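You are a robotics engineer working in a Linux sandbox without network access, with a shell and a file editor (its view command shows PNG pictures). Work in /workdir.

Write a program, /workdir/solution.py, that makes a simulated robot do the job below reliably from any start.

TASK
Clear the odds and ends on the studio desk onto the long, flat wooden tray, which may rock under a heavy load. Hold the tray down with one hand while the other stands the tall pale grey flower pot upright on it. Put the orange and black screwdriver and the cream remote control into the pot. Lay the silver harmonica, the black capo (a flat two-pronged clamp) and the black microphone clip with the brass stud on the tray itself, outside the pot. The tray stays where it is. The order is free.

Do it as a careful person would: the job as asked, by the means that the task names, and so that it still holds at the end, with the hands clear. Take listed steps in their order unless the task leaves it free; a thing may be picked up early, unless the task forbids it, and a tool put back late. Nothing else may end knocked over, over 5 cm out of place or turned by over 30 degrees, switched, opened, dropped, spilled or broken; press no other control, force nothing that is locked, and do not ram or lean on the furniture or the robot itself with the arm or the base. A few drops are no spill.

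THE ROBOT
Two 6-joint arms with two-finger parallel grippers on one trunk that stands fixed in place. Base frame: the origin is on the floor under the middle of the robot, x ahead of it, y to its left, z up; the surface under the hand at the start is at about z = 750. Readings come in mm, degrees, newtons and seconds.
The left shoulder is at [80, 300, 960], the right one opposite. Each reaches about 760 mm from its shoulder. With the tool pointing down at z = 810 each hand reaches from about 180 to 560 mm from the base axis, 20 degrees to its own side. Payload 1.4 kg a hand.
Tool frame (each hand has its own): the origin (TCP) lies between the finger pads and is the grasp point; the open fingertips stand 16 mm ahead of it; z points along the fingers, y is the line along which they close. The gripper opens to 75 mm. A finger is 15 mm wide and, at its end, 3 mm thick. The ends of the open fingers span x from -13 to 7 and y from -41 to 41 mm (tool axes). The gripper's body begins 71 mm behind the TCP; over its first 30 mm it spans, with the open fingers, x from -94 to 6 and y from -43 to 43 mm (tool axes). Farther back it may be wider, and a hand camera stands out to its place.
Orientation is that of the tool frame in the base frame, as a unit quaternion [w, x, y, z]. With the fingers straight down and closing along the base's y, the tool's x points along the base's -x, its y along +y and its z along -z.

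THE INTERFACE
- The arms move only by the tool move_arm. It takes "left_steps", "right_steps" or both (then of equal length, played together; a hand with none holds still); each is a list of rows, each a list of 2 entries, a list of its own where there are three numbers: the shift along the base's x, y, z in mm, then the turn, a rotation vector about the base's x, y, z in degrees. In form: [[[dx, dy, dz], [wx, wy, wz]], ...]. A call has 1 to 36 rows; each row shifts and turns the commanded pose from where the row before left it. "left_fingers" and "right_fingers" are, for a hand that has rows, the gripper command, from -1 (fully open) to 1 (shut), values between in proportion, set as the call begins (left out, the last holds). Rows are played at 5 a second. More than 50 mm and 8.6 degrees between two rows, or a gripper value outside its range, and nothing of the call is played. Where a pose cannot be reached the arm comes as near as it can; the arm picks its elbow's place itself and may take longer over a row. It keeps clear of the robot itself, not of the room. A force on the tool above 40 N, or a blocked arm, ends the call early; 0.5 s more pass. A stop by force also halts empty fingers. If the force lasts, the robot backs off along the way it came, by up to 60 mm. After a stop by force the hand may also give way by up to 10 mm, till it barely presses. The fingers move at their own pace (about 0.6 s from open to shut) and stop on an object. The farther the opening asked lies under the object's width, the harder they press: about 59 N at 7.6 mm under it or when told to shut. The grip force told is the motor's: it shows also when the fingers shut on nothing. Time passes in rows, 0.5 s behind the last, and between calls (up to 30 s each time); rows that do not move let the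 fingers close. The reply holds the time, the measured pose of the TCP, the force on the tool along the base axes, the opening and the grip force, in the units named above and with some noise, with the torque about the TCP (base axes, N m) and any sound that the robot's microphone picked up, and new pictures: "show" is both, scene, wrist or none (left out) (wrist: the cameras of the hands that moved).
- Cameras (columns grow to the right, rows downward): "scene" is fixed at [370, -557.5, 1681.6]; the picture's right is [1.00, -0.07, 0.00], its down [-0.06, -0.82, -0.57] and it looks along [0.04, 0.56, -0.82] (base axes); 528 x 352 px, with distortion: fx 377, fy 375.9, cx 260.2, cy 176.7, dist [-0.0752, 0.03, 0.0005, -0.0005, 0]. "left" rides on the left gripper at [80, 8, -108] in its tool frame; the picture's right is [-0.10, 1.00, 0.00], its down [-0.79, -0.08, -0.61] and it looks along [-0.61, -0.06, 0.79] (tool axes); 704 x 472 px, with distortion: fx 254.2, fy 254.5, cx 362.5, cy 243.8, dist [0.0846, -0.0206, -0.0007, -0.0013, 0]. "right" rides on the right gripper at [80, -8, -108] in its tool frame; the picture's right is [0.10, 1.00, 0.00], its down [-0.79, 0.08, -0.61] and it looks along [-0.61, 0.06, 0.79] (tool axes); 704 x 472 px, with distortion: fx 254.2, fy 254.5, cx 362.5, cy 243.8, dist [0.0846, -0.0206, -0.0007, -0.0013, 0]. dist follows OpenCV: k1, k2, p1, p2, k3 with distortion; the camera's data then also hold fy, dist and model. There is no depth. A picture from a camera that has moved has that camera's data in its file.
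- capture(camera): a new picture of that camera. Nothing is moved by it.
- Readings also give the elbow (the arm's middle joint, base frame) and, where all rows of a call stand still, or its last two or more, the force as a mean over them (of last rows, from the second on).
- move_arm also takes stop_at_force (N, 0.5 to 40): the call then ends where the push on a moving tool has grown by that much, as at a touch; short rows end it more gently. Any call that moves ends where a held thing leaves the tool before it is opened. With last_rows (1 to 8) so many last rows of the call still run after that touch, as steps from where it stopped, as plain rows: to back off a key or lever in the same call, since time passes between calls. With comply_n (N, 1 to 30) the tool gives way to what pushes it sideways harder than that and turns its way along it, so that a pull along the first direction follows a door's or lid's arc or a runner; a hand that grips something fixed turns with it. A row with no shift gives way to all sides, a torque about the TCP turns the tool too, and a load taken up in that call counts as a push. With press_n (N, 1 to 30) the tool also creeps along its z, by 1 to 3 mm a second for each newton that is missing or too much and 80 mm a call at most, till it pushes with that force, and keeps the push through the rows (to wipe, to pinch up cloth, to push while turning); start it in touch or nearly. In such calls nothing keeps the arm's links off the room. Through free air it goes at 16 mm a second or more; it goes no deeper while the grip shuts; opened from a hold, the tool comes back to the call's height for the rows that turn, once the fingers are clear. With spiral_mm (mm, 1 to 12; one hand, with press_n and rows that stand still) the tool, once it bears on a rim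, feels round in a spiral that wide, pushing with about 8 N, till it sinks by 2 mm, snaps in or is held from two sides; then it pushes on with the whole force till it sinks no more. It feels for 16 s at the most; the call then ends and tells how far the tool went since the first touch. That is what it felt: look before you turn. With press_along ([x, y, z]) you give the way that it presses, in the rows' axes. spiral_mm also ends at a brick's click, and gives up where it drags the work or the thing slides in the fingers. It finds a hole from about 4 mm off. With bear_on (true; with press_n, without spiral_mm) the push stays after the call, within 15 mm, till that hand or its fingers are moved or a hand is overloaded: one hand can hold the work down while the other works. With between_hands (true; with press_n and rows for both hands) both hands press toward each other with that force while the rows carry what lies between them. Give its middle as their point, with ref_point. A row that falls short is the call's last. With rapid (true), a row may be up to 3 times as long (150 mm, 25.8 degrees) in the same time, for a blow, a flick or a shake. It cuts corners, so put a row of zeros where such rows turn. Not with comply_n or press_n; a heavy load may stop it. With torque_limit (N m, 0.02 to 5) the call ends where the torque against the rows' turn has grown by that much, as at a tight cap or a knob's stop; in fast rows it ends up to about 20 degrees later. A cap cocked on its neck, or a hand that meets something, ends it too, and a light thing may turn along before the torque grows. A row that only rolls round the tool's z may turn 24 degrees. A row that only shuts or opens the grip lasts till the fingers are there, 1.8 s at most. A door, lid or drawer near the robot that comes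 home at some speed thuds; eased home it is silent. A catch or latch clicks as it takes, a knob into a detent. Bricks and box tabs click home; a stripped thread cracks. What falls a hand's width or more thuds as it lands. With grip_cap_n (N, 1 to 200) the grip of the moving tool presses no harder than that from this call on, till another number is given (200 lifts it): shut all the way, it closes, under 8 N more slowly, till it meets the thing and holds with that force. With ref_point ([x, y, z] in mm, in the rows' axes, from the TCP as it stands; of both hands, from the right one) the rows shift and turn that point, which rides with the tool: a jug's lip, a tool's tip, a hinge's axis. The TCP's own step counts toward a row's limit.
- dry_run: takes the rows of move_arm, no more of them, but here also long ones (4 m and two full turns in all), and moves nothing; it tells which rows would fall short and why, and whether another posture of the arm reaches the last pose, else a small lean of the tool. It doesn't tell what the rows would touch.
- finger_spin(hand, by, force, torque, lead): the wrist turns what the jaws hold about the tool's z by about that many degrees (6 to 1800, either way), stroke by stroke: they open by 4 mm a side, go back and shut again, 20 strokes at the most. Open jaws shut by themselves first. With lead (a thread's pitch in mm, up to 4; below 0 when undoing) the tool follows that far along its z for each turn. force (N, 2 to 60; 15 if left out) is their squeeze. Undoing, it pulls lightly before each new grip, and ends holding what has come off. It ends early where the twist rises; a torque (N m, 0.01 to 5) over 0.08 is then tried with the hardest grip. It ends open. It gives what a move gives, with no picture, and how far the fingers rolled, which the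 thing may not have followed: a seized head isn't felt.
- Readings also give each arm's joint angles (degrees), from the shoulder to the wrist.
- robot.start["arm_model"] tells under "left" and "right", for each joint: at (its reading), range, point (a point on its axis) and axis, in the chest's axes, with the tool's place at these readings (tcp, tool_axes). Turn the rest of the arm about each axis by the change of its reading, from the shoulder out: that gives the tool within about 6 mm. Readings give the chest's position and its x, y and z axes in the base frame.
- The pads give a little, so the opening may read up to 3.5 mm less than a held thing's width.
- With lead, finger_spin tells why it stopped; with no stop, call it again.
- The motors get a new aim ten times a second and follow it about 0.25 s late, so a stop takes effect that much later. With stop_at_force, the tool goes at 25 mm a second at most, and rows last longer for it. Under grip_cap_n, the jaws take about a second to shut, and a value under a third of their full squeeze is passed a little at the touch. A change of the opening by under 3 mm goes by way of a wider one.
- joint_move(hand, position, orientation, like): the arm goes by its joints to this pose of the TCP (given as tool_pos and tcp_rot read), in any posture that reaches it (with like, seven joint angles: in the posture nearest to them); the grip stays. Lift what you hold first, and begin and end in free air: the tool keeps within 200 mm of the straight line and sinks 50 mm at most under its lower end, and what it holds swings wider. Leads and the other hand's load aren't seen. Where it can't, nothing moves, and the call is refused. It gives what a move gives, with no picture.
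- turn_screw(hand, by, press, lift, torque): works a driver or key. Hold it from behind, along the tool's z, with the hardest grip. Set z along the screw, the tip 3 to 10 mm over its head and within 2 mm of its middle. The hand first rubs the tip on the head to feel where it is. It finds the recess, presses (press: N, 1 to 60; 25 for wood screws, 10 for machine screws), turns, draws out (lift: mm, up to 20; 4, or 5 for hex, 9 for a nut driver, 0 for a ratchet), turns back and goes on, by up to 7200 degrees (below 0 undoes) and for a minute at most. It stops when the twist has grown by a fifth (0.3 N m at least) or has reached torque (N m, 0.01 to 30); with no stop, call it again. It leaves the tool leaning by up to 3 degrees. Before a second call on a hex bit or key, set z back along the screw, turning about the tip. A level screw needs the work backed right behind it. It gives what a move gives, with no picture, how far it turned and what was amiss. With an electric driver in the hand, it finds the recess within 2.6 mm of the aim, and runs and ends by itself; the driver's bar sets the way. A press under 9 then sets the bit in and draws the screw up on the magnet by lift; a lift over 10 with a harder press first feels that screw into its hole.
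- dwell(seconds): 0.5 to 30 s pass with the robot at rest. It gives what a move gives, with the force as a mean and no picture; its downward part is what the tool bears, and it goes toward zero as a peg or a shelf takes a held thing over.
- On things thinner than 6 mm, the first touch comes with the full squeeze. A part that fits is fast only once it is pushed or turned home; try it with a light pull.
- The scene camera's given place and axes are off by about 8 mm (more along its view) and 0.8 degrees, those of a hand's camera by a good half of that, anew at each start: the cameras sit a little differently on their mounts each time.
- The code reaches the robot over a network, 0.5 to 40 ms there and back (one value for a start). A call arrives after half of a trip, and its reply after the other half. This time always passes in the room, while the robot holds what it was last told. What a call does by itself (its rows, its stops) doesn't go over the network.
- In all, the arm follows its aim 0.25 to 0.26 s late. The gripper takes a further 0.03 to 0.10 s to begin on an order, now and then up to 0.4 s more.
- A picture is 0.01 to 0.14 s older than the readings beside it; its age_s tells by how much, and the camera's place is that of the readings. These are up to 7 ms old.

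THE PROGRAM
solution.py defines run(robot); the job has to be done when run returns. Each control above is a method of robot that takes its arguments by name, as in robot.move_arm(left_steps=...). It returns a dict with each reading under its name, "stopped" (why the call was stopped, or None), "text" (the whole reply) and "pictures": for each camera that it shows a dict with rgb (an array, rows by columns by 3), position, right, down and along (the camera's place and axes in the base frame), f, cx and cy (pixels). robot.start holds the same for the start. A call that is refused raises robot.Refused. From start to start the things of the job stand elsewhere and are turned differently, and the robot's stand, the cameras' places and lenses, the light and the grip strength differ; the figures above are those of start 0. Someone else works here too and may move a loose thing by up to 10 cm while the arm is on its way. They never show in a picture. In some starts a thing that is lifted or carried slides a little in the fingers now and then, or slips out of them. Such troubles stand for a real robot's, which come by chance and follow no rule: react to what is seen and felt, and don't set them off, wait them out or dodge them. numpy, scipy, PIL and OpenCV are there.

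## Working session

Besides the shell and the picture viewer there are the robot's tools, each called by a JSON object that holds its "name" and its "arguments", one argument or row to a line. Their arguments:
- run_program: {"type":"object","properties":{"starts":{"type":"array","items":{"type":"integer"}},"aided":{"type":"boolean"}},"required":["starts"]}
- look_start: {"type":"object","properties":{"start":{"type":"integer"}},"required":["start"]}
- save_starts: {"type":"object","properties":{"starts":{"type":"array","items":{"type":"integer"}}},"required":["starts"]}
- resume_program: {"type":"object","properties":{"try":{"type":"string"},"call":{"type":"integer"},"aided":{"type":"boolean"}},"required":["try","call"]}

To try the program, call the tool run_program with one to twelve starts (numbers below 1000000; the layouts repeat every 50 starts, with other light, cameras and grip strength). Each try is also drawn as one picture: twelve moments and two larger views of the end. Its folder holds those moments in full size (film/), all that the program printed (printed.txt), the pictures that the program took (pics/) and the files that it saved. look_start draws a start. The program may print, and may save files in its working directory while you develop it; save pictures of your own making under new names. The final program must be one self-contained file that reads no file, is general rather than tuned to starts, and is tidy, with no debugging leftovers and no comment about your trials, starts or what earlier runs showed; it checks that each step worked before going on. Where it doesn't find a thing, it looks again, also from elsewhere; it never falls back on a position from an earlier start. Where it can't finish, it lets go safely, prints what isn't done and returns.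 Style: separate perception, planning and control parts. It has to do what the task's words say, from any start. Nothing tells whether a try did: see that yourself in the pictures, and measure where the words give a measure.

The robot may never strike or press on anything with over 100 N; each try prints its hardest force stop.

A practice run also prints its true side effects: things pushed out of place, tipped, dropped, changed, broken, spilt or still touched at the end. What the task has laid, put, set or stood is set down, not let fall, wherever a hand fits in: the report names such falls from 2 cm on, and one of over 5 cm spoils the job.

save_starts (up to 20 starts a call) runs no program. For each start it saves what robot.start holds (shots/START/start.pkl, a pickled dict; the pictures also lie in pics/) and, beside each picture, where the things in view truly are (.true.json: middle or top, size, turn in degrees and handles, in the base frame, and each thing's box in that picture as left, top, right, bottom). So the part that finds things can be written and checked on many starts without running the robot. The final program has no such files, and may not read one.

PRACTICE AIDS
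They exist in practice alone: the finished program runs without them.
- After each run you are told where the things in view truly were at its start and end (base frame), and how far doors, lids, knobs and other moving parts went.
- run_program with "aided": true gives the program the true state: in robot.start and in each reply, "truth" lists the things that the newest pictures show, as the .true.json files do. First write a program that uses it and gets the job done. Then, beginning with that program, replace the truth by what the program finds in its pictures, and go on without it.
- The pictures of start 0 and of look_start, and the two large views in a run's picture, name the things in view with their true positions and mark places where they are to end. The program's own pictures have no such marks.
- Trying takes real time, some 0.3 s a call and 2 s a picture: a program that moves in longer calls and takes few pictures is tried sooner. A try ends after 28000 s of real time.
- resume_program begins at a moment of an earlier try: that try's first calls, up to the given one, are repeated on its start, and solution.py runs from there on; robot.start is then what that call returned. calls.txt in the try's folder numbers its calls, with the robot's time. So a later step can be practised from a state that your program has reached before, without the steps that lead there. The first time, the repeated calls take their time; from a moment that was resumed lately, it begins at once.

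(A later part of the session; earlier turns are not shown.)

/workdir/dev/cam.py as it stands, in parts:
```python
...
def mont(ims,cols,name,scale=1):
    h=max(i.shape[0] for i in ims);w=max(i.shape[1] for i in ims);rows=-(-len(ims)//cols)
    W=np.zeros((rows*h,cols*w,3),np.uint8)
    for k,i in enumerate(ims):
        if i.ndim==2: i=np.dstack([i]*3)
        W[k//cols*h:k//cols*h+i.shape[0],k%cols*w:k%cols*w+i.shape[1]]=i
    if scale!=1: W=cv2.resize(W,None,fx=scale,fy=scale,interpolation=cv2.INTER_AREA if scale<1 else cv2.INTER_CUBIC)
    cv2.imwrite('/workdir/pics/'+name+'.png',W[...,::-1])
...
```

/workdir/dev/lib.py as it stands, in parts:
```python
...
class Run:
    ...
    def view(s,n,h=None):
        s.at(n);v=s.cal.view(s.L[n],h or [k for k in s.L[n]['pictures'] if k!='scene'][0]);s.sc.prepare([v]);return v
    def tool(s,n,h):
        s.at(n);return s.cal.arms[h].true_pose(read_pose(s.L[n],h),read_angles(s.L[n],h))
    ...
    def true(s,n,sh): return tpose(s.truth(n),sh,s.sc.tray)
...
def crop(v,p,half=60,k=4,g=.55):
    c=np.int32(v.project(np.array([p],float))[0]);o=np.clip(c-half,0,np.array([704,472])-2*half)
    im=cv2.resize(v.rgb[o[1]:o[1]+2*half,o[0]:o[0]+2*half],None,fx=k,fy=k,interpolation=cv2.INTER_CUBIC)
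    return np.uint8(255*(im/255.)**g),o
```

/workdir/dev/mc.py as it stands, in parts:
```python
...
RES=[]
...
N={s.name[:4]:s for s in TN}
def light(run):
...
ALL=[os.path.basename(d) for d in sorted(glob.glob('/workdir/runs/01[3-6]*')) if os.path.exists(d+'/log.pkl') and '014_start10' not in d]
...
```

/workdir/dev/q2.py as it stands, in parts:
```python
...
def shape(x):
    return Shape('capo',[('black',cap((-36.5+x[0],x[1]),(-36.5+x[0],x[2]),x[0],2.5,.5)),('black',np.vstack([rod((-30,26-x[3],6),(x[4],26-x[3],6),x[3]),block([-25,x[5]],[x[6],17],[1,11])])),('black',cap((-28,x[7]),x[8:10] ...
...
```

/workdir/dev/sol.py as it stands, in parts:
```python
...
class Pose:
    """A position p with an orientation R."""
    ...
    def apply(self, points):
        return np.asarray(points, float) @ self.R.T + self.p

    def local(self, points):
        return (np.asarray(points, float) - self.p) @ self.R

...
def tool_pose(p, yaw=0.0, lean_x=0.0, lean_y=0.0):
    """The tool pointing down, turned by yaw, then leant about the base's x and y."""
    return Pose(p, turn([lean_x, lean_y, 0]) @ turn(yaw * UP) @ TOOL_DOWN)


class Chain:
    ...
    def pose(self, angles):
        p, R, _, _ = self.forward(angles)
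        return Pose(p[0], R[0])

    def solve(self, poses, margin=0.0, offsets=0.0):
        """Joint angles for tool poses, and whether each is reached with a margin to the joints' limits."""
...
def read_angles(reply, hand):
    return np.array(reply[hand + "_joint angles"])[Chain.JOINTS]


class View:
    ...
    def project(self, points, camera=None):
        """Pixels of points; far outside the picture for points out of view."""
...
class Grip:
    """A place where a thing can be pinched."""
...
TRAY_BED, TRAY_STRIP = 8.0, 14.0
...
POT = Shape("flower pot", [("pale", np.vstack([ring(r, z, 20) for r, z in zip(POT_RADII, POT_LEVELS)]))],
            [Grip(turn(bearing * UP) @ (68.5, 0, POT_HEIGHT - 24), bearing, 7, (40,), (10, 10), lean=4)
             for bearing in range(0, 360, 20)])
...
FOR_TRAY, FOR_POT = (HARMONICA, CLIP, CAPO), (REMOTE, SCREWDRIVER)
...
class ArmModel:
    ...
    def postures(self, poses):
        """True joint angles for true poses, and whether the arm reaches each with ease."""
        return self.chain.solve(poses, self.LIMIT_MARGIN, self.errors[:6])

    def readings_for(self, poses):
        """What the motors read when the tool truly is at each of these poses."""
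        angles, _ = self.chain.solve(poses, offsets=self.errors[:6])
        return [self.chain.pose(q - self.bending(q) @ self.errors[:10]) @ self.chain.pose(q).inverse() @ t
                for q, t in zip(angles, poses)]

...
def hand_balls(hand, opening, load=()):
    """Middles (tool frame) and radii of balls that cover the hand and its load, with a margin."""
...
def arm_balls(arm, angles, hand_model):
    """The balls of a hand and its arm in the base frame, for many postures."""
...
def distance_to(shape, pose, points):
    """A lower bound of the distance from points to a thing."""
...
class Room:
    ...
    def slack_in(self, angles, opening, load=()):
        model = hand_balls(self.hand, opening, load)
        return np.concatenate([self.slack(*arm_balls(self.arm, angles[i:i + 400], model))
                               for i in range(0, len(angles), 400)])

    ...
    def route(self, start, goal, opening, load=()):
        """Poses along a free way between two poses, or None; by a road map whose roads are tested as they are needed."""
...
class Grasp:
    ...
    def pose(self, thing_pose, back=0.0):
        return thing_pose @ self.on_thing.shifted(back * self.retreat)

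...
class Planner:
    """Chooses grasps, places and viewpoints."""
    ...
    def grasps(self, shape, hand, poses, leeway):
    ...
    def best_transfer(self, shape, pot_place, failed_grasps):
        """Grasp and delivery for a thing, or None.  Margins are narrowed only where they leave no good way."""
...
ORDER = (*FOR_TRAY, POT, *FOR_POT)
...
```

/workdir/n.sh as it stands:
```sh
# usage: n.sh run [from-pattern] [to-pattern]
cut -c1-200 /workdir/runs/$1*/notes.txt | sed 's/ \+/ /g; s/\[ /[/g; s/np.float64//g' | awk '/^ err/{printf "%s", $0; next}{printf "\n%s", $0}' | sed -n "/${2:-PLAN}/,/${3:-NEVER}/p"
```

View /workdir/pics/a.png

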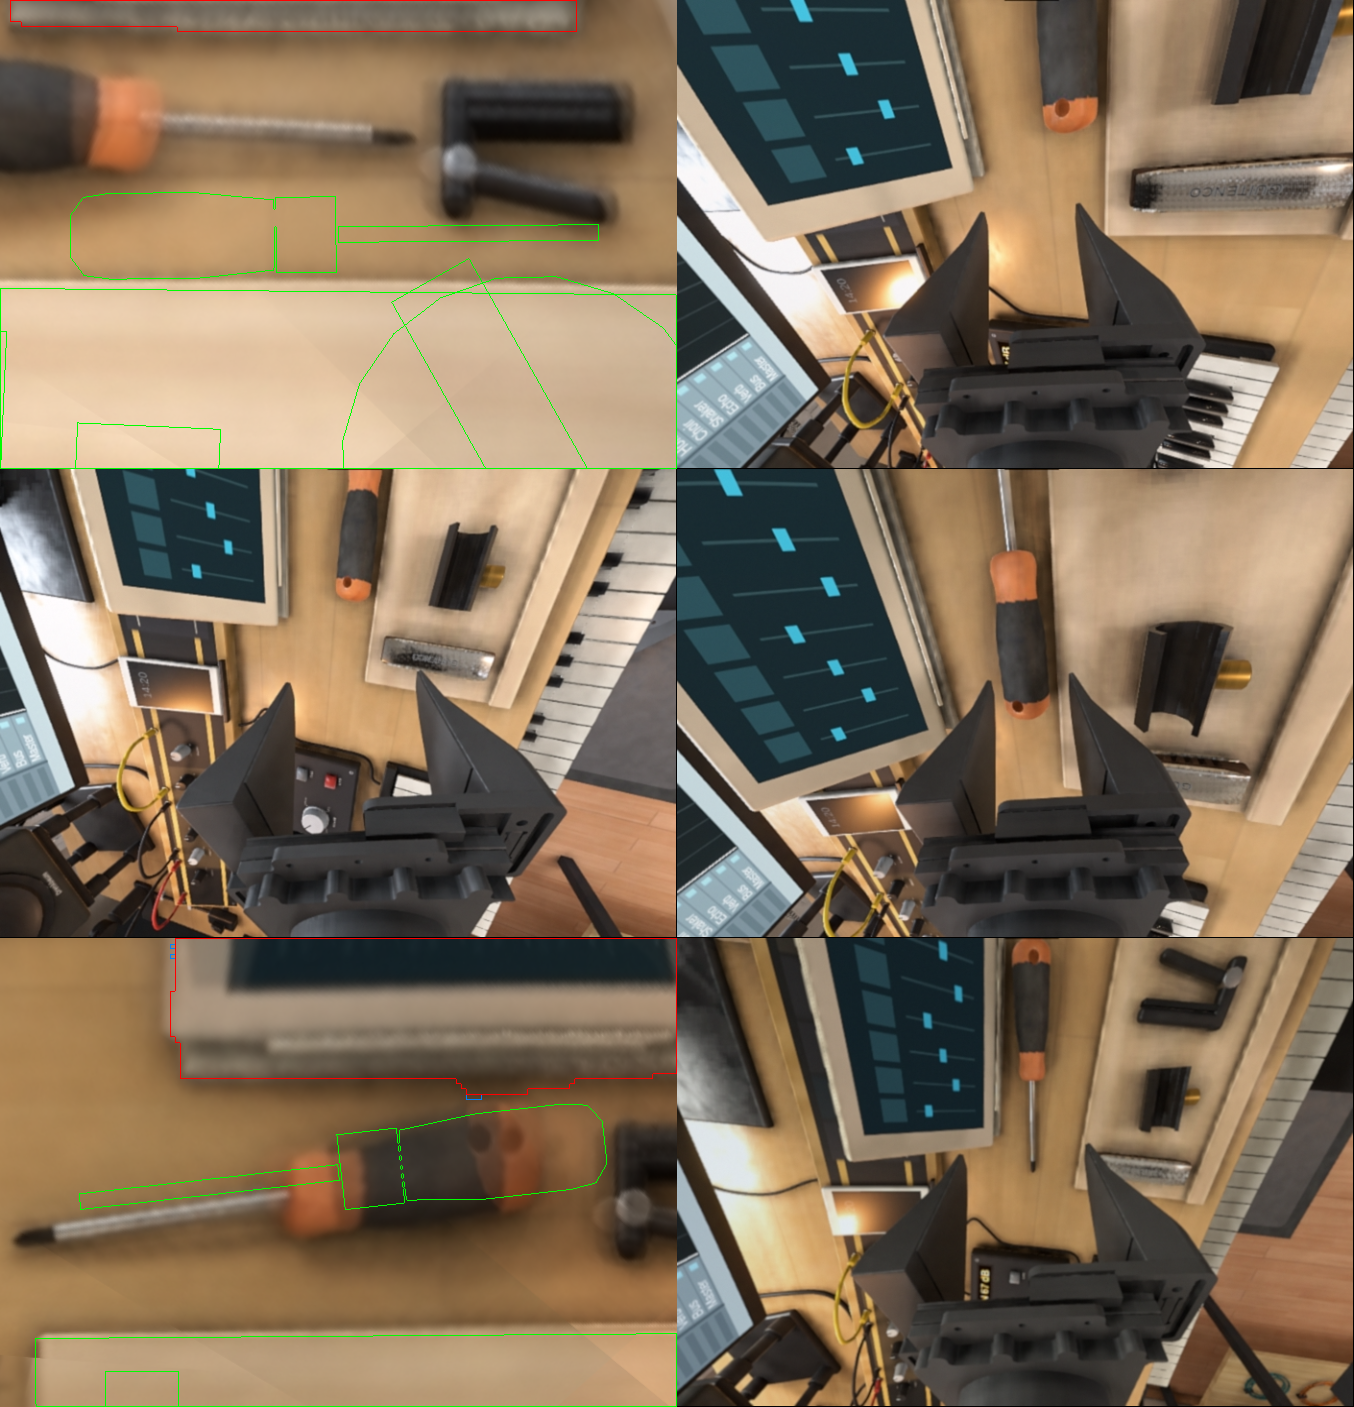

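```bash
cd /workdir && for r in 013_start1 013_start2 013_start4 014_start3 014_start6 014_start9 014_start10 015_start10 016_start12 016_start21 016_start29; do echo $r $(sh n.sh $r "PLAN capo" "peek" | grep -E "PLAN| r n.*err" | sed 's/.*err/ err/; s/->.*//; s/PLAN capo//' | tr -d '\n' | cut -c1-220); done; cat > dev/t1.py <<'E'
from lib import *
for run,n in (('016_start33',48),('015_start11',50),('015_start8',50)):
    R=Run(run);h='right';R.sc.poses={s:R.true(n-3,s) for s in ORDER};R.sc.poses[POT]=Pose(R.sc.poses[POT].p)
    a=R.tool(n-1,h);goal=tool_pose({33:(549.2,-44,821),11:(592.8,-41.3,821),8:(555.6,-104.4,821)}[int(run[9:])],0,0,-40)
    room=Planner(R.sc).room(h,R.sc.poses);route=room.route(a,goal,75);arm=R.cal.arms[h]
    q,_=arm.chain.solve(route,offsets=arm.errors[:6]);pts,rad=arm_balls(arm,q,hand_balls(h,75));d=distance_to(POT,R.sc.poses[POT],pts)-rad
    print(run,arm.errors[:10],arm.chain.limits.tolist())
    if '33' in run:
      for i in range(0,len(q),2): print(route[i].p,q[i],d[i].min().round(1),route[i].local(pts[i,d[i].argmin()]),pts[i,d[i].argmin()])
    print('want',arm.chain.solve(arm.readings_for([goal]))[0],'got',read_angles(R.L[n],h));print(R.L[n]['text'][:150])
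E
python dev/t1.py
```

```text
013_start1 c7.3 right grip0 op75 [546.8 -88. 766. ] z [0.64, 0.0, -0.77] err [2.1 1. 0.7] 0.5 c8.6 right grip0 op75 [550.8 -85. 766. ] z [0.64, -0.03, -0.77] err [-0.9 0.3 0.2] 0.3 err [0.6 0.7 0.5] 0.5 err [-1.9 -0.9 0.1] 0.5 e
013_start2 c7.1 left grip0 op75 [486.8 -2.4 766. ] z [0.64, 0.0, -0.77]
013_start4 c7.1 right grip0 op75 [593.2 -5.3 766. ] z [0.64, 0.0, -0.77] err [2.3 1.2 2.7] 0.6 err [0.3 1.9 0.3] 0.6 err [-0.4 -0.1 -1.2] 0.3 err [-0.3 -0.5 0.7] 0.3 err [0.5 -0.2 3.3] 0.5 err [-7.2 -4.9 -15.8] 2.3
014_start3 c9.5 right grip0 op75 [548.1 -54. 766. ] z [0.64, 0.0, -0.77] err [-1.3 0.9 -1.8] 0.1 err [0.1 0.3 0.2] 0.3 err [0.8 1.1 2. ] 0.4 err [-1.7 -1.6 -2.4] 0.4 err [0.6 1.8 3.3] 0.3 err [-2.8 -3.5 -11.3] 1.0
014_start6 c6.9 right grip0 op75 [534.1 -100. 766. ] z [0.64, 0.0, -0.77] err [3.2 2.7 -1.3] 0.3 err [-1.1 -0.1 2.1] 0.4 err [-0.9 1. -0.2] 0.3 err [-1.4 -0.9 -1.6] 0.4 err [-0.5 -0.6 2.5] 0.2 err [-3.5 -3.5 -8.7] 1.0
014_start9 c5.5 right grip0 op75 [496.8 -47.8 766. ] z [0.64, 0.02, -0.77] err [-1.2 -0.4 -0.2] 0.6 err [0.1 1.6 2.1] 0.7 err [-0.8 -0.8 -1.3] 0.1 err [-0.2 0.1 -0. ] 0.4 err [1.1 0.1 3.1] 0.2 err [-5.1 -2. -9.8] 1.5
014_start10 c6.9 right grip0 op75 [543.2 -66.2 766. ] z [0.64, -0.01, -0.77] err [3.5 2.4 0.3] 0.8 err [-1.3 -0. -2.5] 0.9 err [0.4 -1.3 2. ] 0.3 err [0.8 -1.7 0.9] 0.2 err [-0.8 0.9 2.1] 0.4 err [-4.5 -4.1 -12.3] 1.6
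015_start10 c7.1 right grip0 op75 [544.9 -66.3 766. ] z [0.64, -0.01, -0.77] err [0.8 5.2 0.9] 1.2 err [-1.4 4.4 4.2] 1.2 err [-2.6 -0.8 -6.5] 1.2 err [0.5 -0.9 4.4] 0.5 err [-1.9 -2.5 2.4] 0.8 err [-6.2 -3.9 -18.4] 2.1
016_start12 c7.5 right grip0 op75 [598.1 -49.3 766. ] z [0.64, 0.0, -0.77] err [-0.2 2.1 0.1] 0.4 err [0.5 -0. 0.9] 0.3 err [-1.1 -1.2 -0.7] 0.2 err [1.2 1.8 1.5] 0.5 err [0.4 0.4 2.7] 0.3 err [-3.8 -4.4 -14.4] 2.0
016_start21 c7.5 right grip0 op75 [606.2 -68.5 766. ] z [0.64, -0.03, -0.77] err [1.3 3.5 3.1] 1.1 err [-0.8 3.5 0.4] 0.8 err [0.5 2.3 3.3] 0.9 err [-0.2 0.2 -2.9] 0.3 err [-0.6 -0.6 2.7] 0.3 err [-7.2 -6.2 -20.5] 2.3
016_start29 c7.3 right grip0 op75 [594. -39.3 766. ] z [0.64, 0.02, -0.77] err [2.4 2.2 0.2] 0.2 err [-0.2 -0.5 -2.2] 0.2 err [-0.1 -0.3 0.3] 0.3 err [1.6 0. 2.5] 0.6 err [0.1 1.1 2. ] 0.3 err [-4.9 -4. -14.6] 1.7
016_start33 [ 0.66 -0.46 -0.29 -0.47  0.99 -0.58  0.03 -0.02  0.18  0.02] [[-148.0, 173.0], [-88.0, 118.0], [2.0, 175.0], [-88.0, 88.0], [2.0, 178.0], [-118.0, 118.0]]
[ 298.61 -284.71  961.51] [  4.59   0.65 107.87  69.47  92.28   3.35] 184.2 [-94.  43. -68.] [ 389.06 -237.21 1031.3 ]
[ 328.79 -268.43  954.24] [  8.19   5.55 104.1   66.17  94.2    6.49] 155.5 [-94.  43. -68.] [ 415.8  -218.56 1026.7 ]
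[ 357.63 -248.36  945.47] [ 11.78  10.45 100.32  62.87  96.11   9.64] 128.5 [-94.  43. -68.] [ 440.89 -196.53 1020.9 ]
[ 384.6  -224.67  935.24] [15.38 15.35 96.55 59.57 98.03 12.78] 104.8 [-94.  43. -68.] [ 463.81 -171.34 1013.91]
[ 409.19 -197.61  923.6 ] [18.97 20.25 92.77 56.27 99.94 15.92] 85.9 [-94.    28.67 -68.  ] [ 484.41 -157.5  1007.36]
[ 430.95 -167.5   910.63] [ 22.56  25.15  89.    52.97 101.86  19.07] 70.4 [-94.  -0. -68.] [ 502.1  -155.36 1001.45]
[ 449.45 -134.71  896.4 ] [ 26.16  30.05  85.23  49.67 103.77  22.21] 56.8 [-60.  -37.5 -48. ] [ 490.79 -163.79  965.36]
[464.33 -99.68 881.02] [ 29.75  34.95  81.45  46.37 105.69  25.35] 45.8 [-94. -43. -68.] [ 525.83 -131.08  983.68]
[475.27 -62.89 864.58] [ 33.35  39.85  77.68  43.07 107.6   28.5 ] 43.5 [-94. -43. -68.] [531.27 -95.73 969.91]
[493.92 -42.78 847.75] [ 34.43  43.33  76.66  36.51 108.78  29.1 ] 38.9 [-94. -43. -68.] [542.44 -78.59 955.8 ]
[522.37 -42.17 833.13] [ 33.02  45.39  78.38  26.7  109.23  27.16] 21.5 [-94. -43. -68.] [561.03 -81.74 943.8 ]
[549.2 -44.  821. ] [ 31.6   47.44  80.11  16.89 109.68  25.23] 7.2 [-94. -43. -68.] [577.5  -87.   933.51]
want [[ 30.93  47.56  80.52  17.18 108.7   25.81]] got [ 31.5  46.7  79.3  16.6 110.   25.2]
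time_s: 128.8
left_tool_pos: [285.9, 289.0, 961.8]
left_tcp_rot: [0.007, 0.006, 1.0, 0.012]
left_ft_force: [2.9, -0.4, 1.6]
left_mean force: [2.79, -0
015_start11 [ 0.32 -0.3  -0.21  1.15 -0.31  0.75  0.03 -0.    0.25  0.03] [[-148.0, 173.0], [-88.0, 118.0], [2.0, 175.0], [-88.0, 88.0], [2.0, 178.0], [-118.0, 118.0]]
want [[ 29.02  56.8   62.85  22.98 108.67  22.55]] got [ 29.6  55.7  62.6  21.8 109.6  22.1]
time_s: 134.2
left_tool_pos: [288.8, 285.4, 961.0]
left_tcp_rot: [0.017, -0.012, 1.0, -0.008]
left_ft_force: [1.9, 0.4, -0.7]
left_mean force: [1.73, 
015_start8 [-0.86 -0.26 -0.46 -0.32 -0.51 -1.74  0.03 -0.03  0.06  0.  ] [[-148.0, 173.0], [-88.0, 118.0], [2.0, 175.0], [-88.0, 88.0], [2.0, 178.0], [-118.0, 118.0]]
want [[ 25.73  42.46  90.05  11.03 106.19  21.28]] got [ 25.7  42.9  89.4  11.6 106.   21. ]
time_s: 136.9
left_tool_pos: [267.9, 292.3, 961.9]
left_tcp_rot: [-0.03, -0.058, 0.998, 0.009]
left_ft_force: [1.9, -0.1, 1.1]
left_mean force: [2.24,
```

```bash
cd /workdir && cat > dev/t1.py <<'E'
from lib import *
ims=[]
for run,n in (('016_start33',49),('015_start11',51)):
    R=Run(run);v=R.view(n,'left');T=R.tool(n,'right');im,o=crop(v,T.p+[0,-30,70],75,4.4,.7)
    pts,rad=hand_balls('right',75)
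    for u in v.project(T.apply(pts)): cv2.circle(im,tuple(np.int32((u-o+.5)*4.4)),1,(0,255,0),-1)
    ims.append(im)
for f in sorted(glob.glob('/workdir/runs/01[56]*/film/*')): 
    if '_start11' in f or 'start33' in f: print(f[14:],end=' ')
mont(ims,2,'a',1)
E
python dev/t1.py
```

```text
015_start11/film/00_0s.png 015_start11/film/01_18s.png 015_start11/film/02_61s.png 015_start11/film/03_89s.png 015_start11/film/04_106s.png 015_start11/film/05_127s.png 015_start11/film/06_150s.png 015_start11/film/07_183s.png 015_start11/film/08_217s.png 015_start11/film/09_282s.png 015_start11/film/10_336s.png 015_start11/film/11_382s.png 016_start33/film/00_0s.png 016_start33/film/01_18s.png 016_start33/film/02_68s.png 016_start33/film/03_87s.png 016_start33/film/04_110s.png 016_start33/film/05_130s.png 016_start33/film/06_173s.png 016_start33/film/07_203s.png 016_start33/film/08_252s.png 016_start33/film/09_303s.png 016_start33/film/10_385s.png 016_start33/film/11_447s.png 
```

View /workdir/pics/a.png

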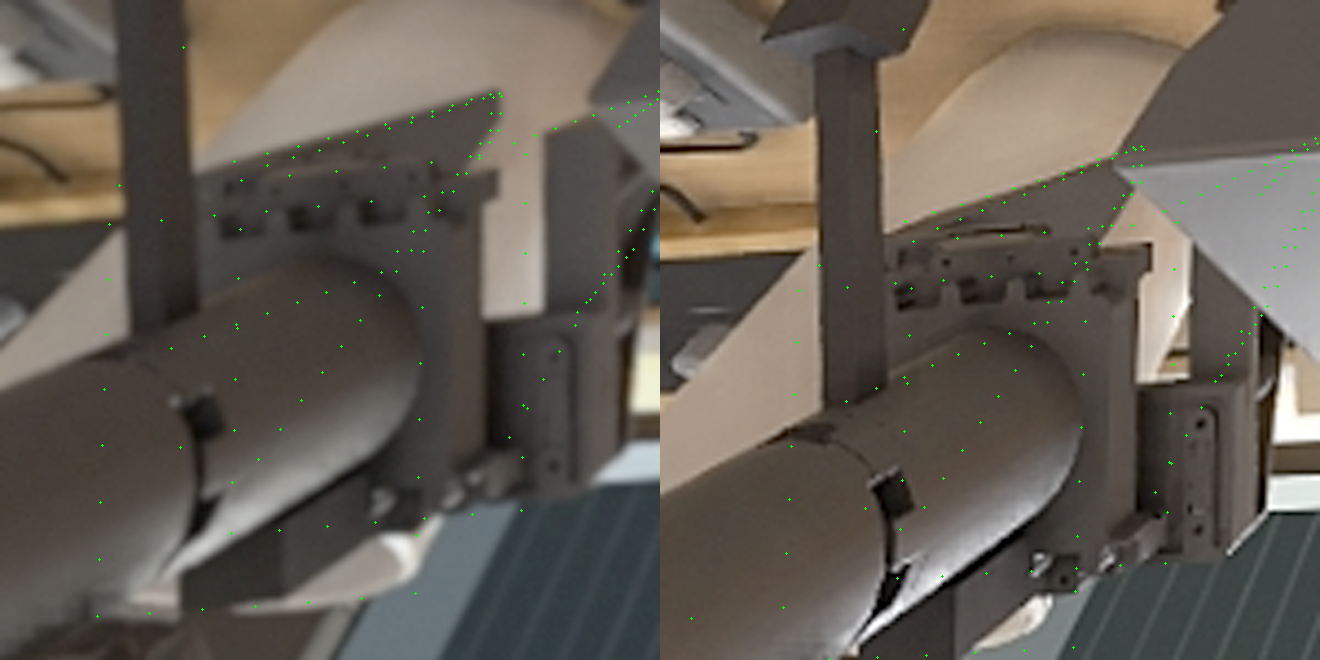

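```bash
cd /workdir && cat > dev/t1.py <<'E'
from lib import *
a=cv2.imread('/workdir/runs/016_start33/film/05_130s.png')[...,::-1];print(a.shape)
b=cv2.imread('/workdir/runs/015_start11/film/06_150s.png')[...,::-1]
h,w=a.shape[:2]
f=lambda a,x,y:np.uint8(255*(cv2.resize(a[int(h*y):int(h*(y+.48)),int(w*x):int(w*(x+.32))],(660,660),interpolation=cv2.INTER_CUBIC)/255.)**.7)
mont([f(a,.3,.48),f(b,.22,.36)],2,'a',1)
E
python dev/t1.py
```

```text
(400, 640, 3)
```

View /workdir/pics/a.png

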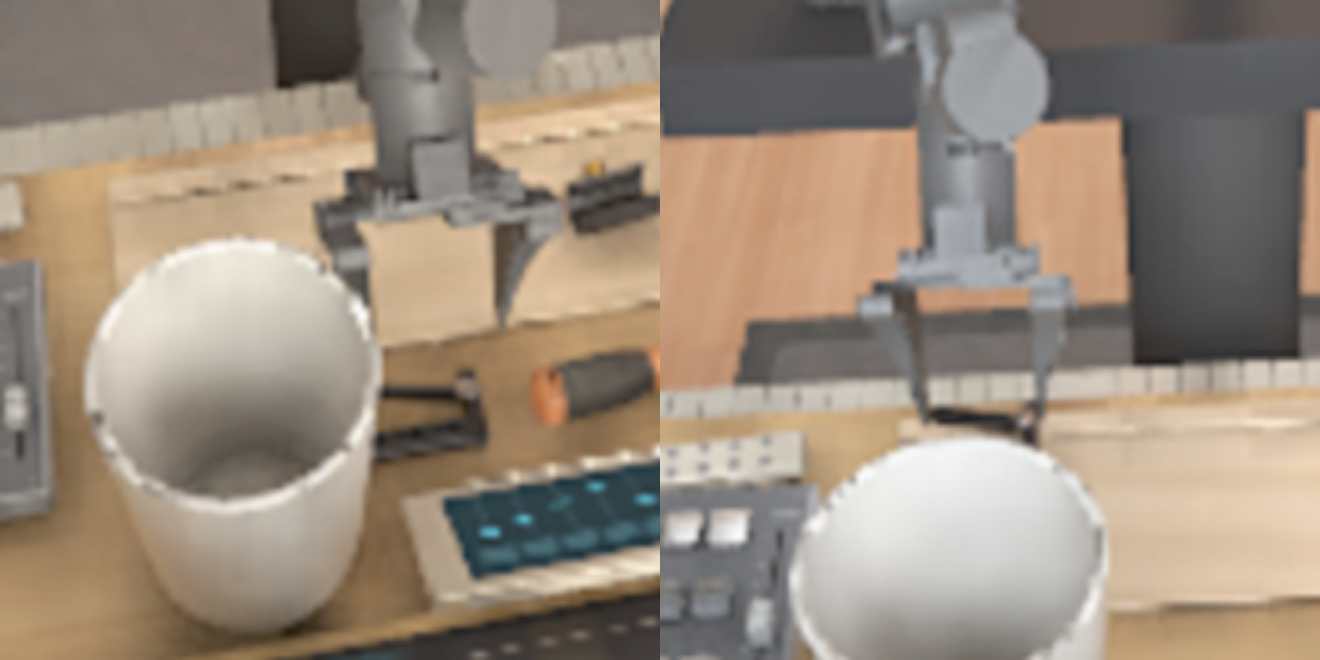

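```bash
cd /workdir && python - <<'E'
from dev.ed import sub
sub('s','''                    [Grip((-68, 0, 16), 90, 32, (54, 46), (5, 12), 25)])''',
'''                    [Grip((-68, 0, 16), 90, 32, (54, 46, 40), (5, 12), 25),
                     Grip((-42, 0, 15.5), 90, 30, (50, 39), (5, 12), 25),
                     Grip((-14, 0, 15), 90, 28, (48, 37), (5, 12), 25)])''',
'''               [Grip((x, 0, 5.5), 90, 33.5, (54, 48, 43), (4, 5.5)) for x in (-40, 40)])''',
'''               [Grip((x, 0, 5.5), 90, 33.5, (54, 48, 43), (4, 5.5)) for x in (-40, 40, 0)])''',
'''              Grip((14, 18, 6), 90, 16, (30,), (3, 6), 10, 1.0)])''',
'''              Grip((14, 18, 6), 90, 16, (30,), (3, 6), 10, 1.0),
              Grip((8, -16.5, 6), 76, 8, (24,), (0.5, 6), 20, 3.0)])''')
sub('d','''(-40, 5, -24), (-40, 23, -70)]''','''(-40, 5, -24),
            (-80, 23, -58), (-80, 23, -72), (8, 23, -72)]''',
'sunk = height - TRAY_BED * (off_tray < 0) <','sunk = height - TRAY_BED * (off_tray < -4) <',
'''                grasps.append(Grasp(hand, grip, opening, pose, retreat, cost))
''','''                grasps.append(Grasp(hand, grip, opening, pose, retreat, cost))
                if abs(pitch) >= 30 and shape is not POT:
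                    grasps.append(Grasp(hand, grip, opening, pose, retreat + pitch / 70 * frame[:, 0], cost + 0.2))
''')
E
cat > dev/pl8.py <<'E'
from mc import *
pl=Planner(None)
for a in sys.argv[1:]:
  sh=N[a]
  for run in ALL:
    sc,first,end=light(run);k=ORDER.index(sh);pl.scene=sc;t=time.time()
    sc.poses={s:(end[s] if i<k else first[s]) for i,s in enumerate(ORDER) if not (i<k and s in FOR_POT)};sc.poses[POT]=Pose(sc.poses[POT].p)
    plan=pl.best_transfer(sh,np.r_[end[POT].p[:2],758],[])
    if not plan: print(run,'none');continue
    g,d=plan;room=pl.room(g.hand,sc.poses,without=sh);P=[g.pose(sc.poses[sh],b) for b in (0,12,30,55)]
    print(run,round(sc.tray.p[0]),f'c{RES[-1][0]:.1f}',g.hand,sh.grips.index(g.grip),g.opening,P[0].R[:,2],g.retreat,room.slack_in(room.arm.postures(P)[0],g.opening).round(),f'{time.time()-t:.1f}s')
E
python dev/pl8.py capo
```

```text
013_start1 447 c11.0 right 0 75.0 [ 0.64  0.02 -0.77] [-0.   -0.57  1.  ] [ 0.  3.  9. 18.] 0.6s
013_start2 388 c7.0 left 1 62.0 [ 0.   -0.5  -0.87] [-0.43  0.    1.  ] [ 3.  8. 10. 23.] 0.5s
013_start4 495 c8.5 left 0 75.0 [ 0.64  0.   -0.77] [-0.   -0.57  1.  ] [ 1.  5. 11. 19.] 0.4s
013_start5 440 c8.3 right 0 75.0 [ 0.64  0.02 -0.77] [-0.   -0.57  1.  ] [ 2.  6. 11. 20.] 0.4s
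014_start3 450 c11.6 right 0 75.0 [ 0.64 -0.01 -0.77] [-0.   -0.57  1.  ] [ 1.  4. 10. 19.] 0.4s
014_start6 435 c9.4 right 0 75.0 [ 0.64  0.   -0.77] [-0.   -0.57  1.  ] [ 1.  4. 10. 19.] 0.4s
014_start9 398 c5.5 left 1 62.0 [ 0.01 -0.5  -0.87] [-0.43  0.    1.  ] [ 3.  6.  8. 23.] 0.5s
015_start10 447 c8.9 right 0 75.0 [ 0.64 -0.01 -0.77] [-0.   -0.57  1.  ] [ 2.  6. 11. 20.] 0.4s
015_start11 493 c9.3 right 0 75.0 [ 0.64  0.   -0.77] [-0.   -0.57  1.  ] [ 2.  6. 12. 21.] 0.4s
015_start7 449 c8.0 right 0 75.0 [ 0.5   0.   -0.87] [-0.   -0.43  1.  ] [ 4.  5.  7. 11.] 0.4s
015_start8 457 c11.3 right 3 24.0 [ 0.17 -0.04 -0.98] [-0.04 -0.17  0.98] [ 5.  6.  8. 11.] 0.3s
016_start12 500 c9.2 right 0 75.0 [ 0.64  0.   -0.77] [-0.   -0.57  1.  ] [ 2.  5. 11. 20.] 0.4s
016_start21 509 c9.5 right 0 75.0 [ 0.64 -0.03 -0.77] [-0.   -0.57  1.  ] [ 2.  6. 12. 21.] 0.3s
016_start29 495 c10.3 right 0 75.0 [ 0.64  0.02 -0.77] [-0.   -0.57  1.  ] [ 1.  4. 10. 19.] 0.3s
016_start33 450 c11.0 right 0 75.0 [ 0.64  0.   -0.77] [-0.   -0.57  1.  ] [ 3.  6. 12. 21.] 0.4s
```

```bash
cd /workdir && ls && wc -l src/*.py && cat build.sh && cat src/a_base.py src/a_shapes.py
```

```text
build.sh
dev
n.sh
pics
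runs
s.sh
shots
solution.py
src
start0
tab.py
tab2.py
  241 src/a_base.py
  106 src/a_shapes.py
  294 src/b_calib.py
  456 src/c_perception.py
  390 src/d_planning.py
  441 src/e_control.py
 1928 total
cd /workdir
if [ "$1" = final ]; then cat src/*.py | grep -v '#DBG' > solution.py; else cat src/*.py dev/dbg.txt $1 > solution.py; fi
python -c "import solution" 
"""Clear the studio desk onto the wooden tray.

The file has five parts: the shapes of the robot and the things, calibration,
perception, planning and control.  Lengths are in mm and angles in degrees.
"""
import itertools
from dataclasses import dataclass, field, replace
from functools import cache

import cv2
import numpy as np
from scipy import ndimage
from scipy.optimize import least_squares
from scipy.sparse import coo_matrix
from scipy.sparse.csgraph import connected_components, dijkstra
from scipy.spatial import ConvexHull
from scipy.spatial.transform import Rotation

# =============================================================================
# Geometry
# =============================================================================

HANDS = ("left", "right")
OTHER = {"left": "right", "right": "left"}
SIDE = {"left": 1, "right": -1}
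UP = np.array([0.0, 0.0, 1.0])
TOOL_DOWN = np.diag([-1.0, 1.0, -1.0])
DESK_Z = 750.0
FULL_OPENING = 75.0


class Trouble(Exception):
    """A step did not work."""


def turn(vector):
    """Rotation matrix (or matrices) of a rotation vector."""
    return Rotation.from_rotvec(np.radians(vector)).as_matrix()


def turn_vector(matrix):
    return np.degrees(Rotation.from_matrix(matrix).as_rotvec())


def unit(vector):
    return vector / np.maximum(np.linalg.norm(vector, axis=-1, keepdims=True), 1e-9)


def lattice(*axes):
    """All combinations of the given values, one per row."""
    return np.stack(np.meshgrid(*axes, indexing="ij"), -1).reshape(-1, len(axes)).astype(float)


class Pose:
    """A position p with an orientation R."""

    def __init__(self, p=(0, 0, 0), R=np.eye(3)):
        self.p, self.R = np.array(p, float), np.array(R, float)

    def __matmul__(self, other):
        return Pose(self.p + self.R @ other.p, self.R @ other.R)

    def inverse(self):
        return Pose(-self.R.T @ self.p, self.R.T)

    def apply(self, points):
        return np.asarray(points, float) @ self.R.T + self.p

    def local(self, points):
        return (np.asarray(points, float) - self.p) @ self.R

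    def shifted(self, shift):
        return Pose(self.p + shift, self.R)

    def toward(self, other, share):
        spin = turn_vector(other.R @ self.R.T)
        return Pose(self.p + share * (other.p - self.p), turn(share * spin) @ self.R)

    def gap(self, other):
        """Distance and angle to another pose."""
        return np.linalg.norm(other.p - self.p), np.linalg.norm(turn_vector(other.R @ self.R.T))

    @property
    def yaw(self):
        return np.degrees(np.arctan2(self.R[1, 0], self.R[0, 0]))


def flat_pose(x, y, z, yaw):
    return Pose((x, y, z), turn(yaw * UP))


def tool_pose(p, yaw=0.0, lean_x=0.0, lean_y=0.0):
    """The tool pointing down, turned by yaw, then leant about the base's x and y."""
    return Pose(p, turn([lean_x, lean_y, 0]) @ turn(yaw * UP) @ TOOL_DOWN)


class Chain:
    """Kinematics of one arm, for many postures at once."""

    JOINTS = [0, 1, 3, 4, 5, 6]

    def __init__(self, start, hand):
        model = start["arm_model"][hand]
        chest = Pose(start["chest position"], np.transpose(start["chest axes"]))
        self.home = np.array(model["at"])[self.JOINTS]
        self.limits = np.array(model["range"])[self.JOINTS]
        self.points = chest.apply(np.array(model["point"])[self.JOINTS])
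        self.axes = unit(np.array(model["axis"])[self.JOINTS] @ chest.R.T)
        self.tool = chest @ Pose(model["tcp"], turn(turn_vector(np.transpose(model["tool_axes"]))))

    def forward(self, angles):
        """Tool positions and orientations, and each joint's point and axis."""
        angles = np.atleast_2d(angles)
        R = np.tile(np.eye(3), (len(angles), 1, 1))
        shift = np.zeros((len(angles), 3))
        points, axes = [], []
        for point, axis, change in zip(self.points, self.axes, (angles - self.home).T):
            points.append(R @ point + shift)
            axes.append(R @ axis)
            R = R @ turn(change[:, None] * axis)
            shift = points[-1] - R @ point
        return R @ self.tool.p + shift, R @ self.tool.R, np.stack(points, 1), np.stack(axes, 1)

    def pose(self, angles):
        p, R, _, _ = self.forward(angles)
        return Pose(p[0], R[0])

    def solve(self, poses, margin=0.0, offsets=0.0):
        """Joint angles for tool poses, and whether each is reached with a margin to the joints' limits."""
        p, R = np.array([pose.p for pose in poses]), np.array([pose.R for pose in poses])
        angles = np.tile(self.home, (len(p), 1))
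        low, high = self.limits[:, 0] + offsets + margin, self.limits[:, 1] + offsets - margin
        for _ in range(16):
            at, facing, points, axes = self.forward(angles)
            error = np.hstack([p - at, 200 * np.radians(turn_vector(R @ facing.transpose(0, 2, 1)))])
            J = np.concatenate([np.cross(axes, at[:, None] - points), 200 * axes], 2)
            step = np.degrees(np.linalg.solve(J @ J.transpose(0, 2, 1) + 60 * np.eye(6),
                                              J @ error[..., None]))[..., 0]
            step /= np.maximum(1, np.abs(step).max(1, keepdims=True) / 25)
            angles = np.clip(angles + step, low, high)
        return angles, np.linalg.norm(error, axis=1) < 1


def read_pose(reply, hand):
    w, x, y, z = reply[hand + "_tcp_rot"]
    return Pose(reply[hand + "_tool_pos"], Rotation.from_quat([x, y, z, w]).as_matrix())


def read_angles(reply, hand):
    return np.array(reply[hand + "_joint angles"])[Chain.JOINTS]


class View:
    """A picture of a hand camera, with the readings that came with it.

    Its tone holds each pixel's lightness, warmth and redness, as logarithms.
    """

    def __init__(self, reply, hand):
        picture = reply["pictures"][hand]
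        self.hand = hand
        self.rgb = np.ascontiguousarray(picture["rgb"], np.uint8)
        self.lens = np.array([[picture["f"], 0, picture["cx"]],
                              [0, picture.get("fy", picture["f"]), picture["cy"]], [0, 0, 1.0]])
        self.dist = np.array(picture.get("dist", np.zeros(5)), float)
        self.angles = read_angles(reply, hand)
        self.reading = read_pose(reply, hand)
        self.opening = reply[hand + "_width"]
        red, green, blue = cv2.split(np.log(cv2.GaussianBlur(self.rgb.astype(np.float32), (0, 0), 0.7) + 8))
        self.tone = cv2.merge([(red + green + blue) / 3, red - blue, red + blue - 2 * green])
        self.camera = None      # true pose: x to the right, y down, z along the view
        self.clear = None       # pixels that the gripper does not cover
        self.features = None    # spots that other views may show too
        self.colours = None     # for each named colour, how sure (0 to 255) each pixel is to have it
        self.of_desk = None     # clear pixels that show the desk or what lies on it

    def colour(self, name, pixels):
        return sample(self.colours[name], pixels) / np.float32(255)

    def project(self, points, camera=None):
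        """Pixels of points; far outside the picture for points out of view."""
        q = (camera or self.camera).local(points)
        x, y = np.moveaxis(q[..., :2] / np.maximum(q[..., 2:], 1e-3), -1, 0)
        k1, k2, p1, p2, k3 = self.dist
        r2 = np.minimum(x * x + y * y, 3.0)
        gain = 1 + r2 * (k1 + r2 * (k2 + r2 * k3))
        bent = np.stack([x * gain + 2 * p1 * x * y + p2 * (r2 + 2 * x * x),
                         y * gain + 2 * p2 * x * y + p1 * (r2 + 2 * y * y)], -1)
        pixels = bent * np.diag(self.lens)[:2] + self.lens[:2, 2]
        pixels[(r2 >= 3.0) | (q[..., 2] < 1)] = -999
        return pixels

    def bearings(self, pixels):
        """Unit rays of pixels in the camera's axes."""
        flat = cv2.undistortPointsIter(np.reshape(pixels, (-1, 1, 2)).astype(float), self.lens,
                                       self.dist, None, None, (3, 30, 1e-6)).reshape(-1, 2)
        return unit(np.c_[flat, np.ones(len(flat))])

    def on_level(self, pixels, z):
        """Where the rays of pixels meet a level plane."""
        rays = self.bearings(pixels) @ self.camera.R.T
        return self.camera.p + rays * (z - self.camera.p[2]) / np.minimum(rays[:, 2:], -0.05)


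def sample(image, pixels):
    """Values of an image at any array of pixels; zero outside it."""
    flat = pixels.reshape(-1, 2).astype(np.float32)
    padded = np.vstack([flat, np.zeros((-len(flat) % 1024, 2), np.float32)]).reshape(-1, 1024, 2)
    values = cv2.remap(image, padded, None, cv2.INTER_LINEAR)
    return values.reshape((-1,) + image.shape[2:])[:len(flat)].reshape(pixels.shape[:-1] + image.shape[2:])


class Grid:
    """Square cells over a part of the desk: rows along x, columns along y."""

    def __init__(self, low, high, cell):
        self.low, self.cell = np.array(low, float), cell
        self.xy = np.stack(np.meshgrid(np.arange(low[0], high[0], cell), np.arange(low[1], high[1], cell),
                                       indexing="ij"), -1).astype(float)
        self.shape = self.xy.shape[:2]

    def points(self, z):
        return np.dstack([self.xy, np.broadcast_to(z, self.shape)])

    def lookup(self, values, points):
        cells = np.rint((points[..., :2] - self.low) / self.cell).astype(int)
        return values[np.clip(cells[..., 0], 0, self.shape[0] - 1), np.clip(cells[..., 1], 0, self.shape[1] - 1)]


WORK_AREA = ((240, -640), (780, 640))
REACH_AREA = ((240, -590), (780, 560))


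def interpolate(waypoints, step, turn_step):
    """Poses along straight lines through the waypoints, the first one included."""
    path = [waypoints[0]]
    for a, b in zip(waypoints, waypoints[1:]):
        distance, angle = a.gap(b)
        count = int(max(distance / step, angle / turn_step)) + 1
        path += [a.toward(b, (i + 1) / count) for i in range(count)]
    return path


# =============================================================================
# The things: convex coloured parts in a frame on the surface that they lie on
# =============================================================================

def block(xs, ys, zs):
    return lattice(xs, ys, zs)


def ring(radius, z, count=48):
    angles = np.arange(count) * 2 * np.pi / count
    return np.c_[radius * np.cos(angles), radius * np.sin(angles), np.full(count, z)]


def rod(a, b, radius, end_radius=None):
    tip_over = Rotation.align_vectors([np.subtract(b, a)], [UP])[0]
    return np.vstack([tip_over.apply(ring(radius, 0, 12)) + a, tip_over.apply(ring(end_radius or radius, 0, 12)) + b])


def trough(x, radius, half_length):
    """The slats of a round trough that lies along y, open at the top."""
    rim = [(x + r * np.sin(a), radius - r * np.cos(a)) for a in np.radians(np.linspace(-135, 135, 10))
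           for r in (radius + 0.7, radius - 2.5)]
    return [np.array([(u, y, z) for u, z in rim[i:i + 4] for y in (-half_length, half_length)])
            for i in range(0, len(rim) - 2, 2)]


@dataclass(eq=False)
class Grip:
    """A place where a thing can be pinched."""
    at: tuple               # the point between the pads
    across: float           # direction in which the fingers close
    width: float
    openings: tuple         # the most forgiving one first
    bite: tuple             # how far the fingertips must, and should, reach past that point
    most_roll: int = 0      # how far the line between the fingertips may slope
    cost: float = 0.0
    lean: float = 0.0       # how far the pinched faces lean in the direction in which the fingers close


@dataclass(eq=False)
class Shape:
    name: str
    parts: list             # colour and corner points of each
    grips: list = field(default_factory=list)

    def __post_init__(self):
        self.points = np.vstack([points for _, points in self.parts])
        self.height = self.points[:, 2].max()
        self.radius = np.hypot(*self.points[:, :2].T).max()
        self.outline = self.points[ConvexHull(self.points[:, :2]).vertices] * [1, 1, 0]
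        self.faces = [np.unique(ConvexHull(points).equations.round(4), axis=0) for _, points in self.parts]


TRAY_BED, TRAY_STRIP = 8.0, 14.0
BED_LOW, BED_HIGH = np.array([-220, -53]), np.array([220, 75])
TRAY = Shape("tray", [("tray", block([-220, 220], [-75, 75], [0, TRAY_BED])),
                      ("tray", block([-220, 220], [-75, -53], [0, TRAY_STRIP]))])

POT_HEIGHT, POT_WALL, POT_FLOOR = 185.0, 6.0, 9.0
POT_LEVELS, POT_RADII = [0, 25, 100, POT_HEIGHT], [52, 62, 67, 73]
POT = Shape("flower pot", [("pale", np.vstack([ring(r, z, 20) for r, z in zip(POT_RADII, POT_LEVELS)]))],
            [Grip(turn(bearing * UP) @ (68.5, 0, POT_HEIGHT - 24), bearing, 7, (40,), (10, 10), lean=4)
             for bearing in range(0, 360, 20)])
# The space over the pot that the screwdriver's handle may stand in.
POT_CROWN = Shape("crown", [("orange", np.vstack([ring(75, POT_HEIGHT, 12), ring(90, POT_HEIGHT + 55, 12)]))])

SCREWDRIVER = Shape("screwdriver",
                    [("silver", rod((0, 0, 15), (50, 0, 14.5), 3)),
                     ("silver", rod((50, 0, 14.5), (100, 0, 14), 3)),
                     ("orange", np.vstack([rod((-103, 0, 16), (-98, 0, 16), 8, 15),
                                           rod((-98, 0, 16), (-88, 0, 16), 15, 16.5)])),
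                     ("orange", rod((-24, 0, 15), (-1, 0, 15), 14.5)),
                     ("black", np.vstack([rod((-88, 0, 16), (-55, 0, 16), 16.5),
                                          rod((-55, 0, 16), (-25, 0, 15), 16.5, 13.5)]))],
                    [Grip((-68, 0, 16), 90, 32, (54, 46, 40), (5, 12), 25),
                     Grip((-42, 0, 15.5), 90, 30, (50, 39), (5, 12), 25),
                     Grip((-14, 0, 15), 90, 28, (48, 37), (5, 12), 25)])

REMOTE = Shape("remote control", [("cream", block([-55, 0, 55], [-17, 17], [1, 10]))],
               [Grip((x, 0, 5.5), 90, 33.5, (54, 48, 43), (4, 5.5)) for x in (-40, 40, 0)])

HARMONICA = Shape("harmonica", [("silver", np.vstack([block([-51, 0, 51], [-14, 14], [6, 15]),
                                                      block([-49, 49], [-11, 11], [1, 20])]))],
                  [Grip((x, 0, 10.5), 90, 27, (48, 42, 37), (3, 8), 10, abs(x) / 15) for x in (0, -15, 15, -30, 30)])

CLIP = Shape("microphone clip",
             [("brass", rod((10, 0, 17), (25.5, 0, 17), 7))] + [("black", slat) for slat in trough(-8.5, 17, 27.5)],
             [Grip((0, 0, 17), 0, 51, (70, 63), (3, 10), 15),
              Grip((6, 0, 15), 90, 55, (73, 66), (3, 10), 15, 1.0),
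              Grip((-23, 0, 15), 90, 55, (73, 66), (3, 10), 15, 2.5),
              Grip((-8.5, -19, 17), 0, 34, (52, 45), (5, 10), 20, 2.0),
              Grip((-8.5, 19, 17), 0, 34, (52, 45), (5, 10), 20, 2.0)])

CAPO = Shape("capo",
             [("black", block([-34.8, -25], [-22.5, 26], [3, 10])),
              ("black", block([-25, 36.3], [10, 26], [2, 11])),
              ("black", flat_pose(-30, -7, 0, -14).apply(block([0, 62], [-4, 4], [3, 10]))),
              ("silver", rod((-30, -7, 11), (-30, -7, 12), 6.5))],
             [Grip((-2, -18, 6), 0, 65.5, (75,), (4, 6), 5, 0.5),
              Grip((-3, 4, 6), 90, 44, (62, 56), (3, 6), 5),
              Grip((14, 18, 6), 90, 16, (30,), (3, 6), 10, 1.0),
              Grip((8, -16.5, 6), 76, 8, (24,), (0.5, 6), 20, 3.0)])

FOR_TRAY, FOR_POT = (HARMONICA, CLIP, CAPO), (REMOTE, SCREWDRIVER)
```

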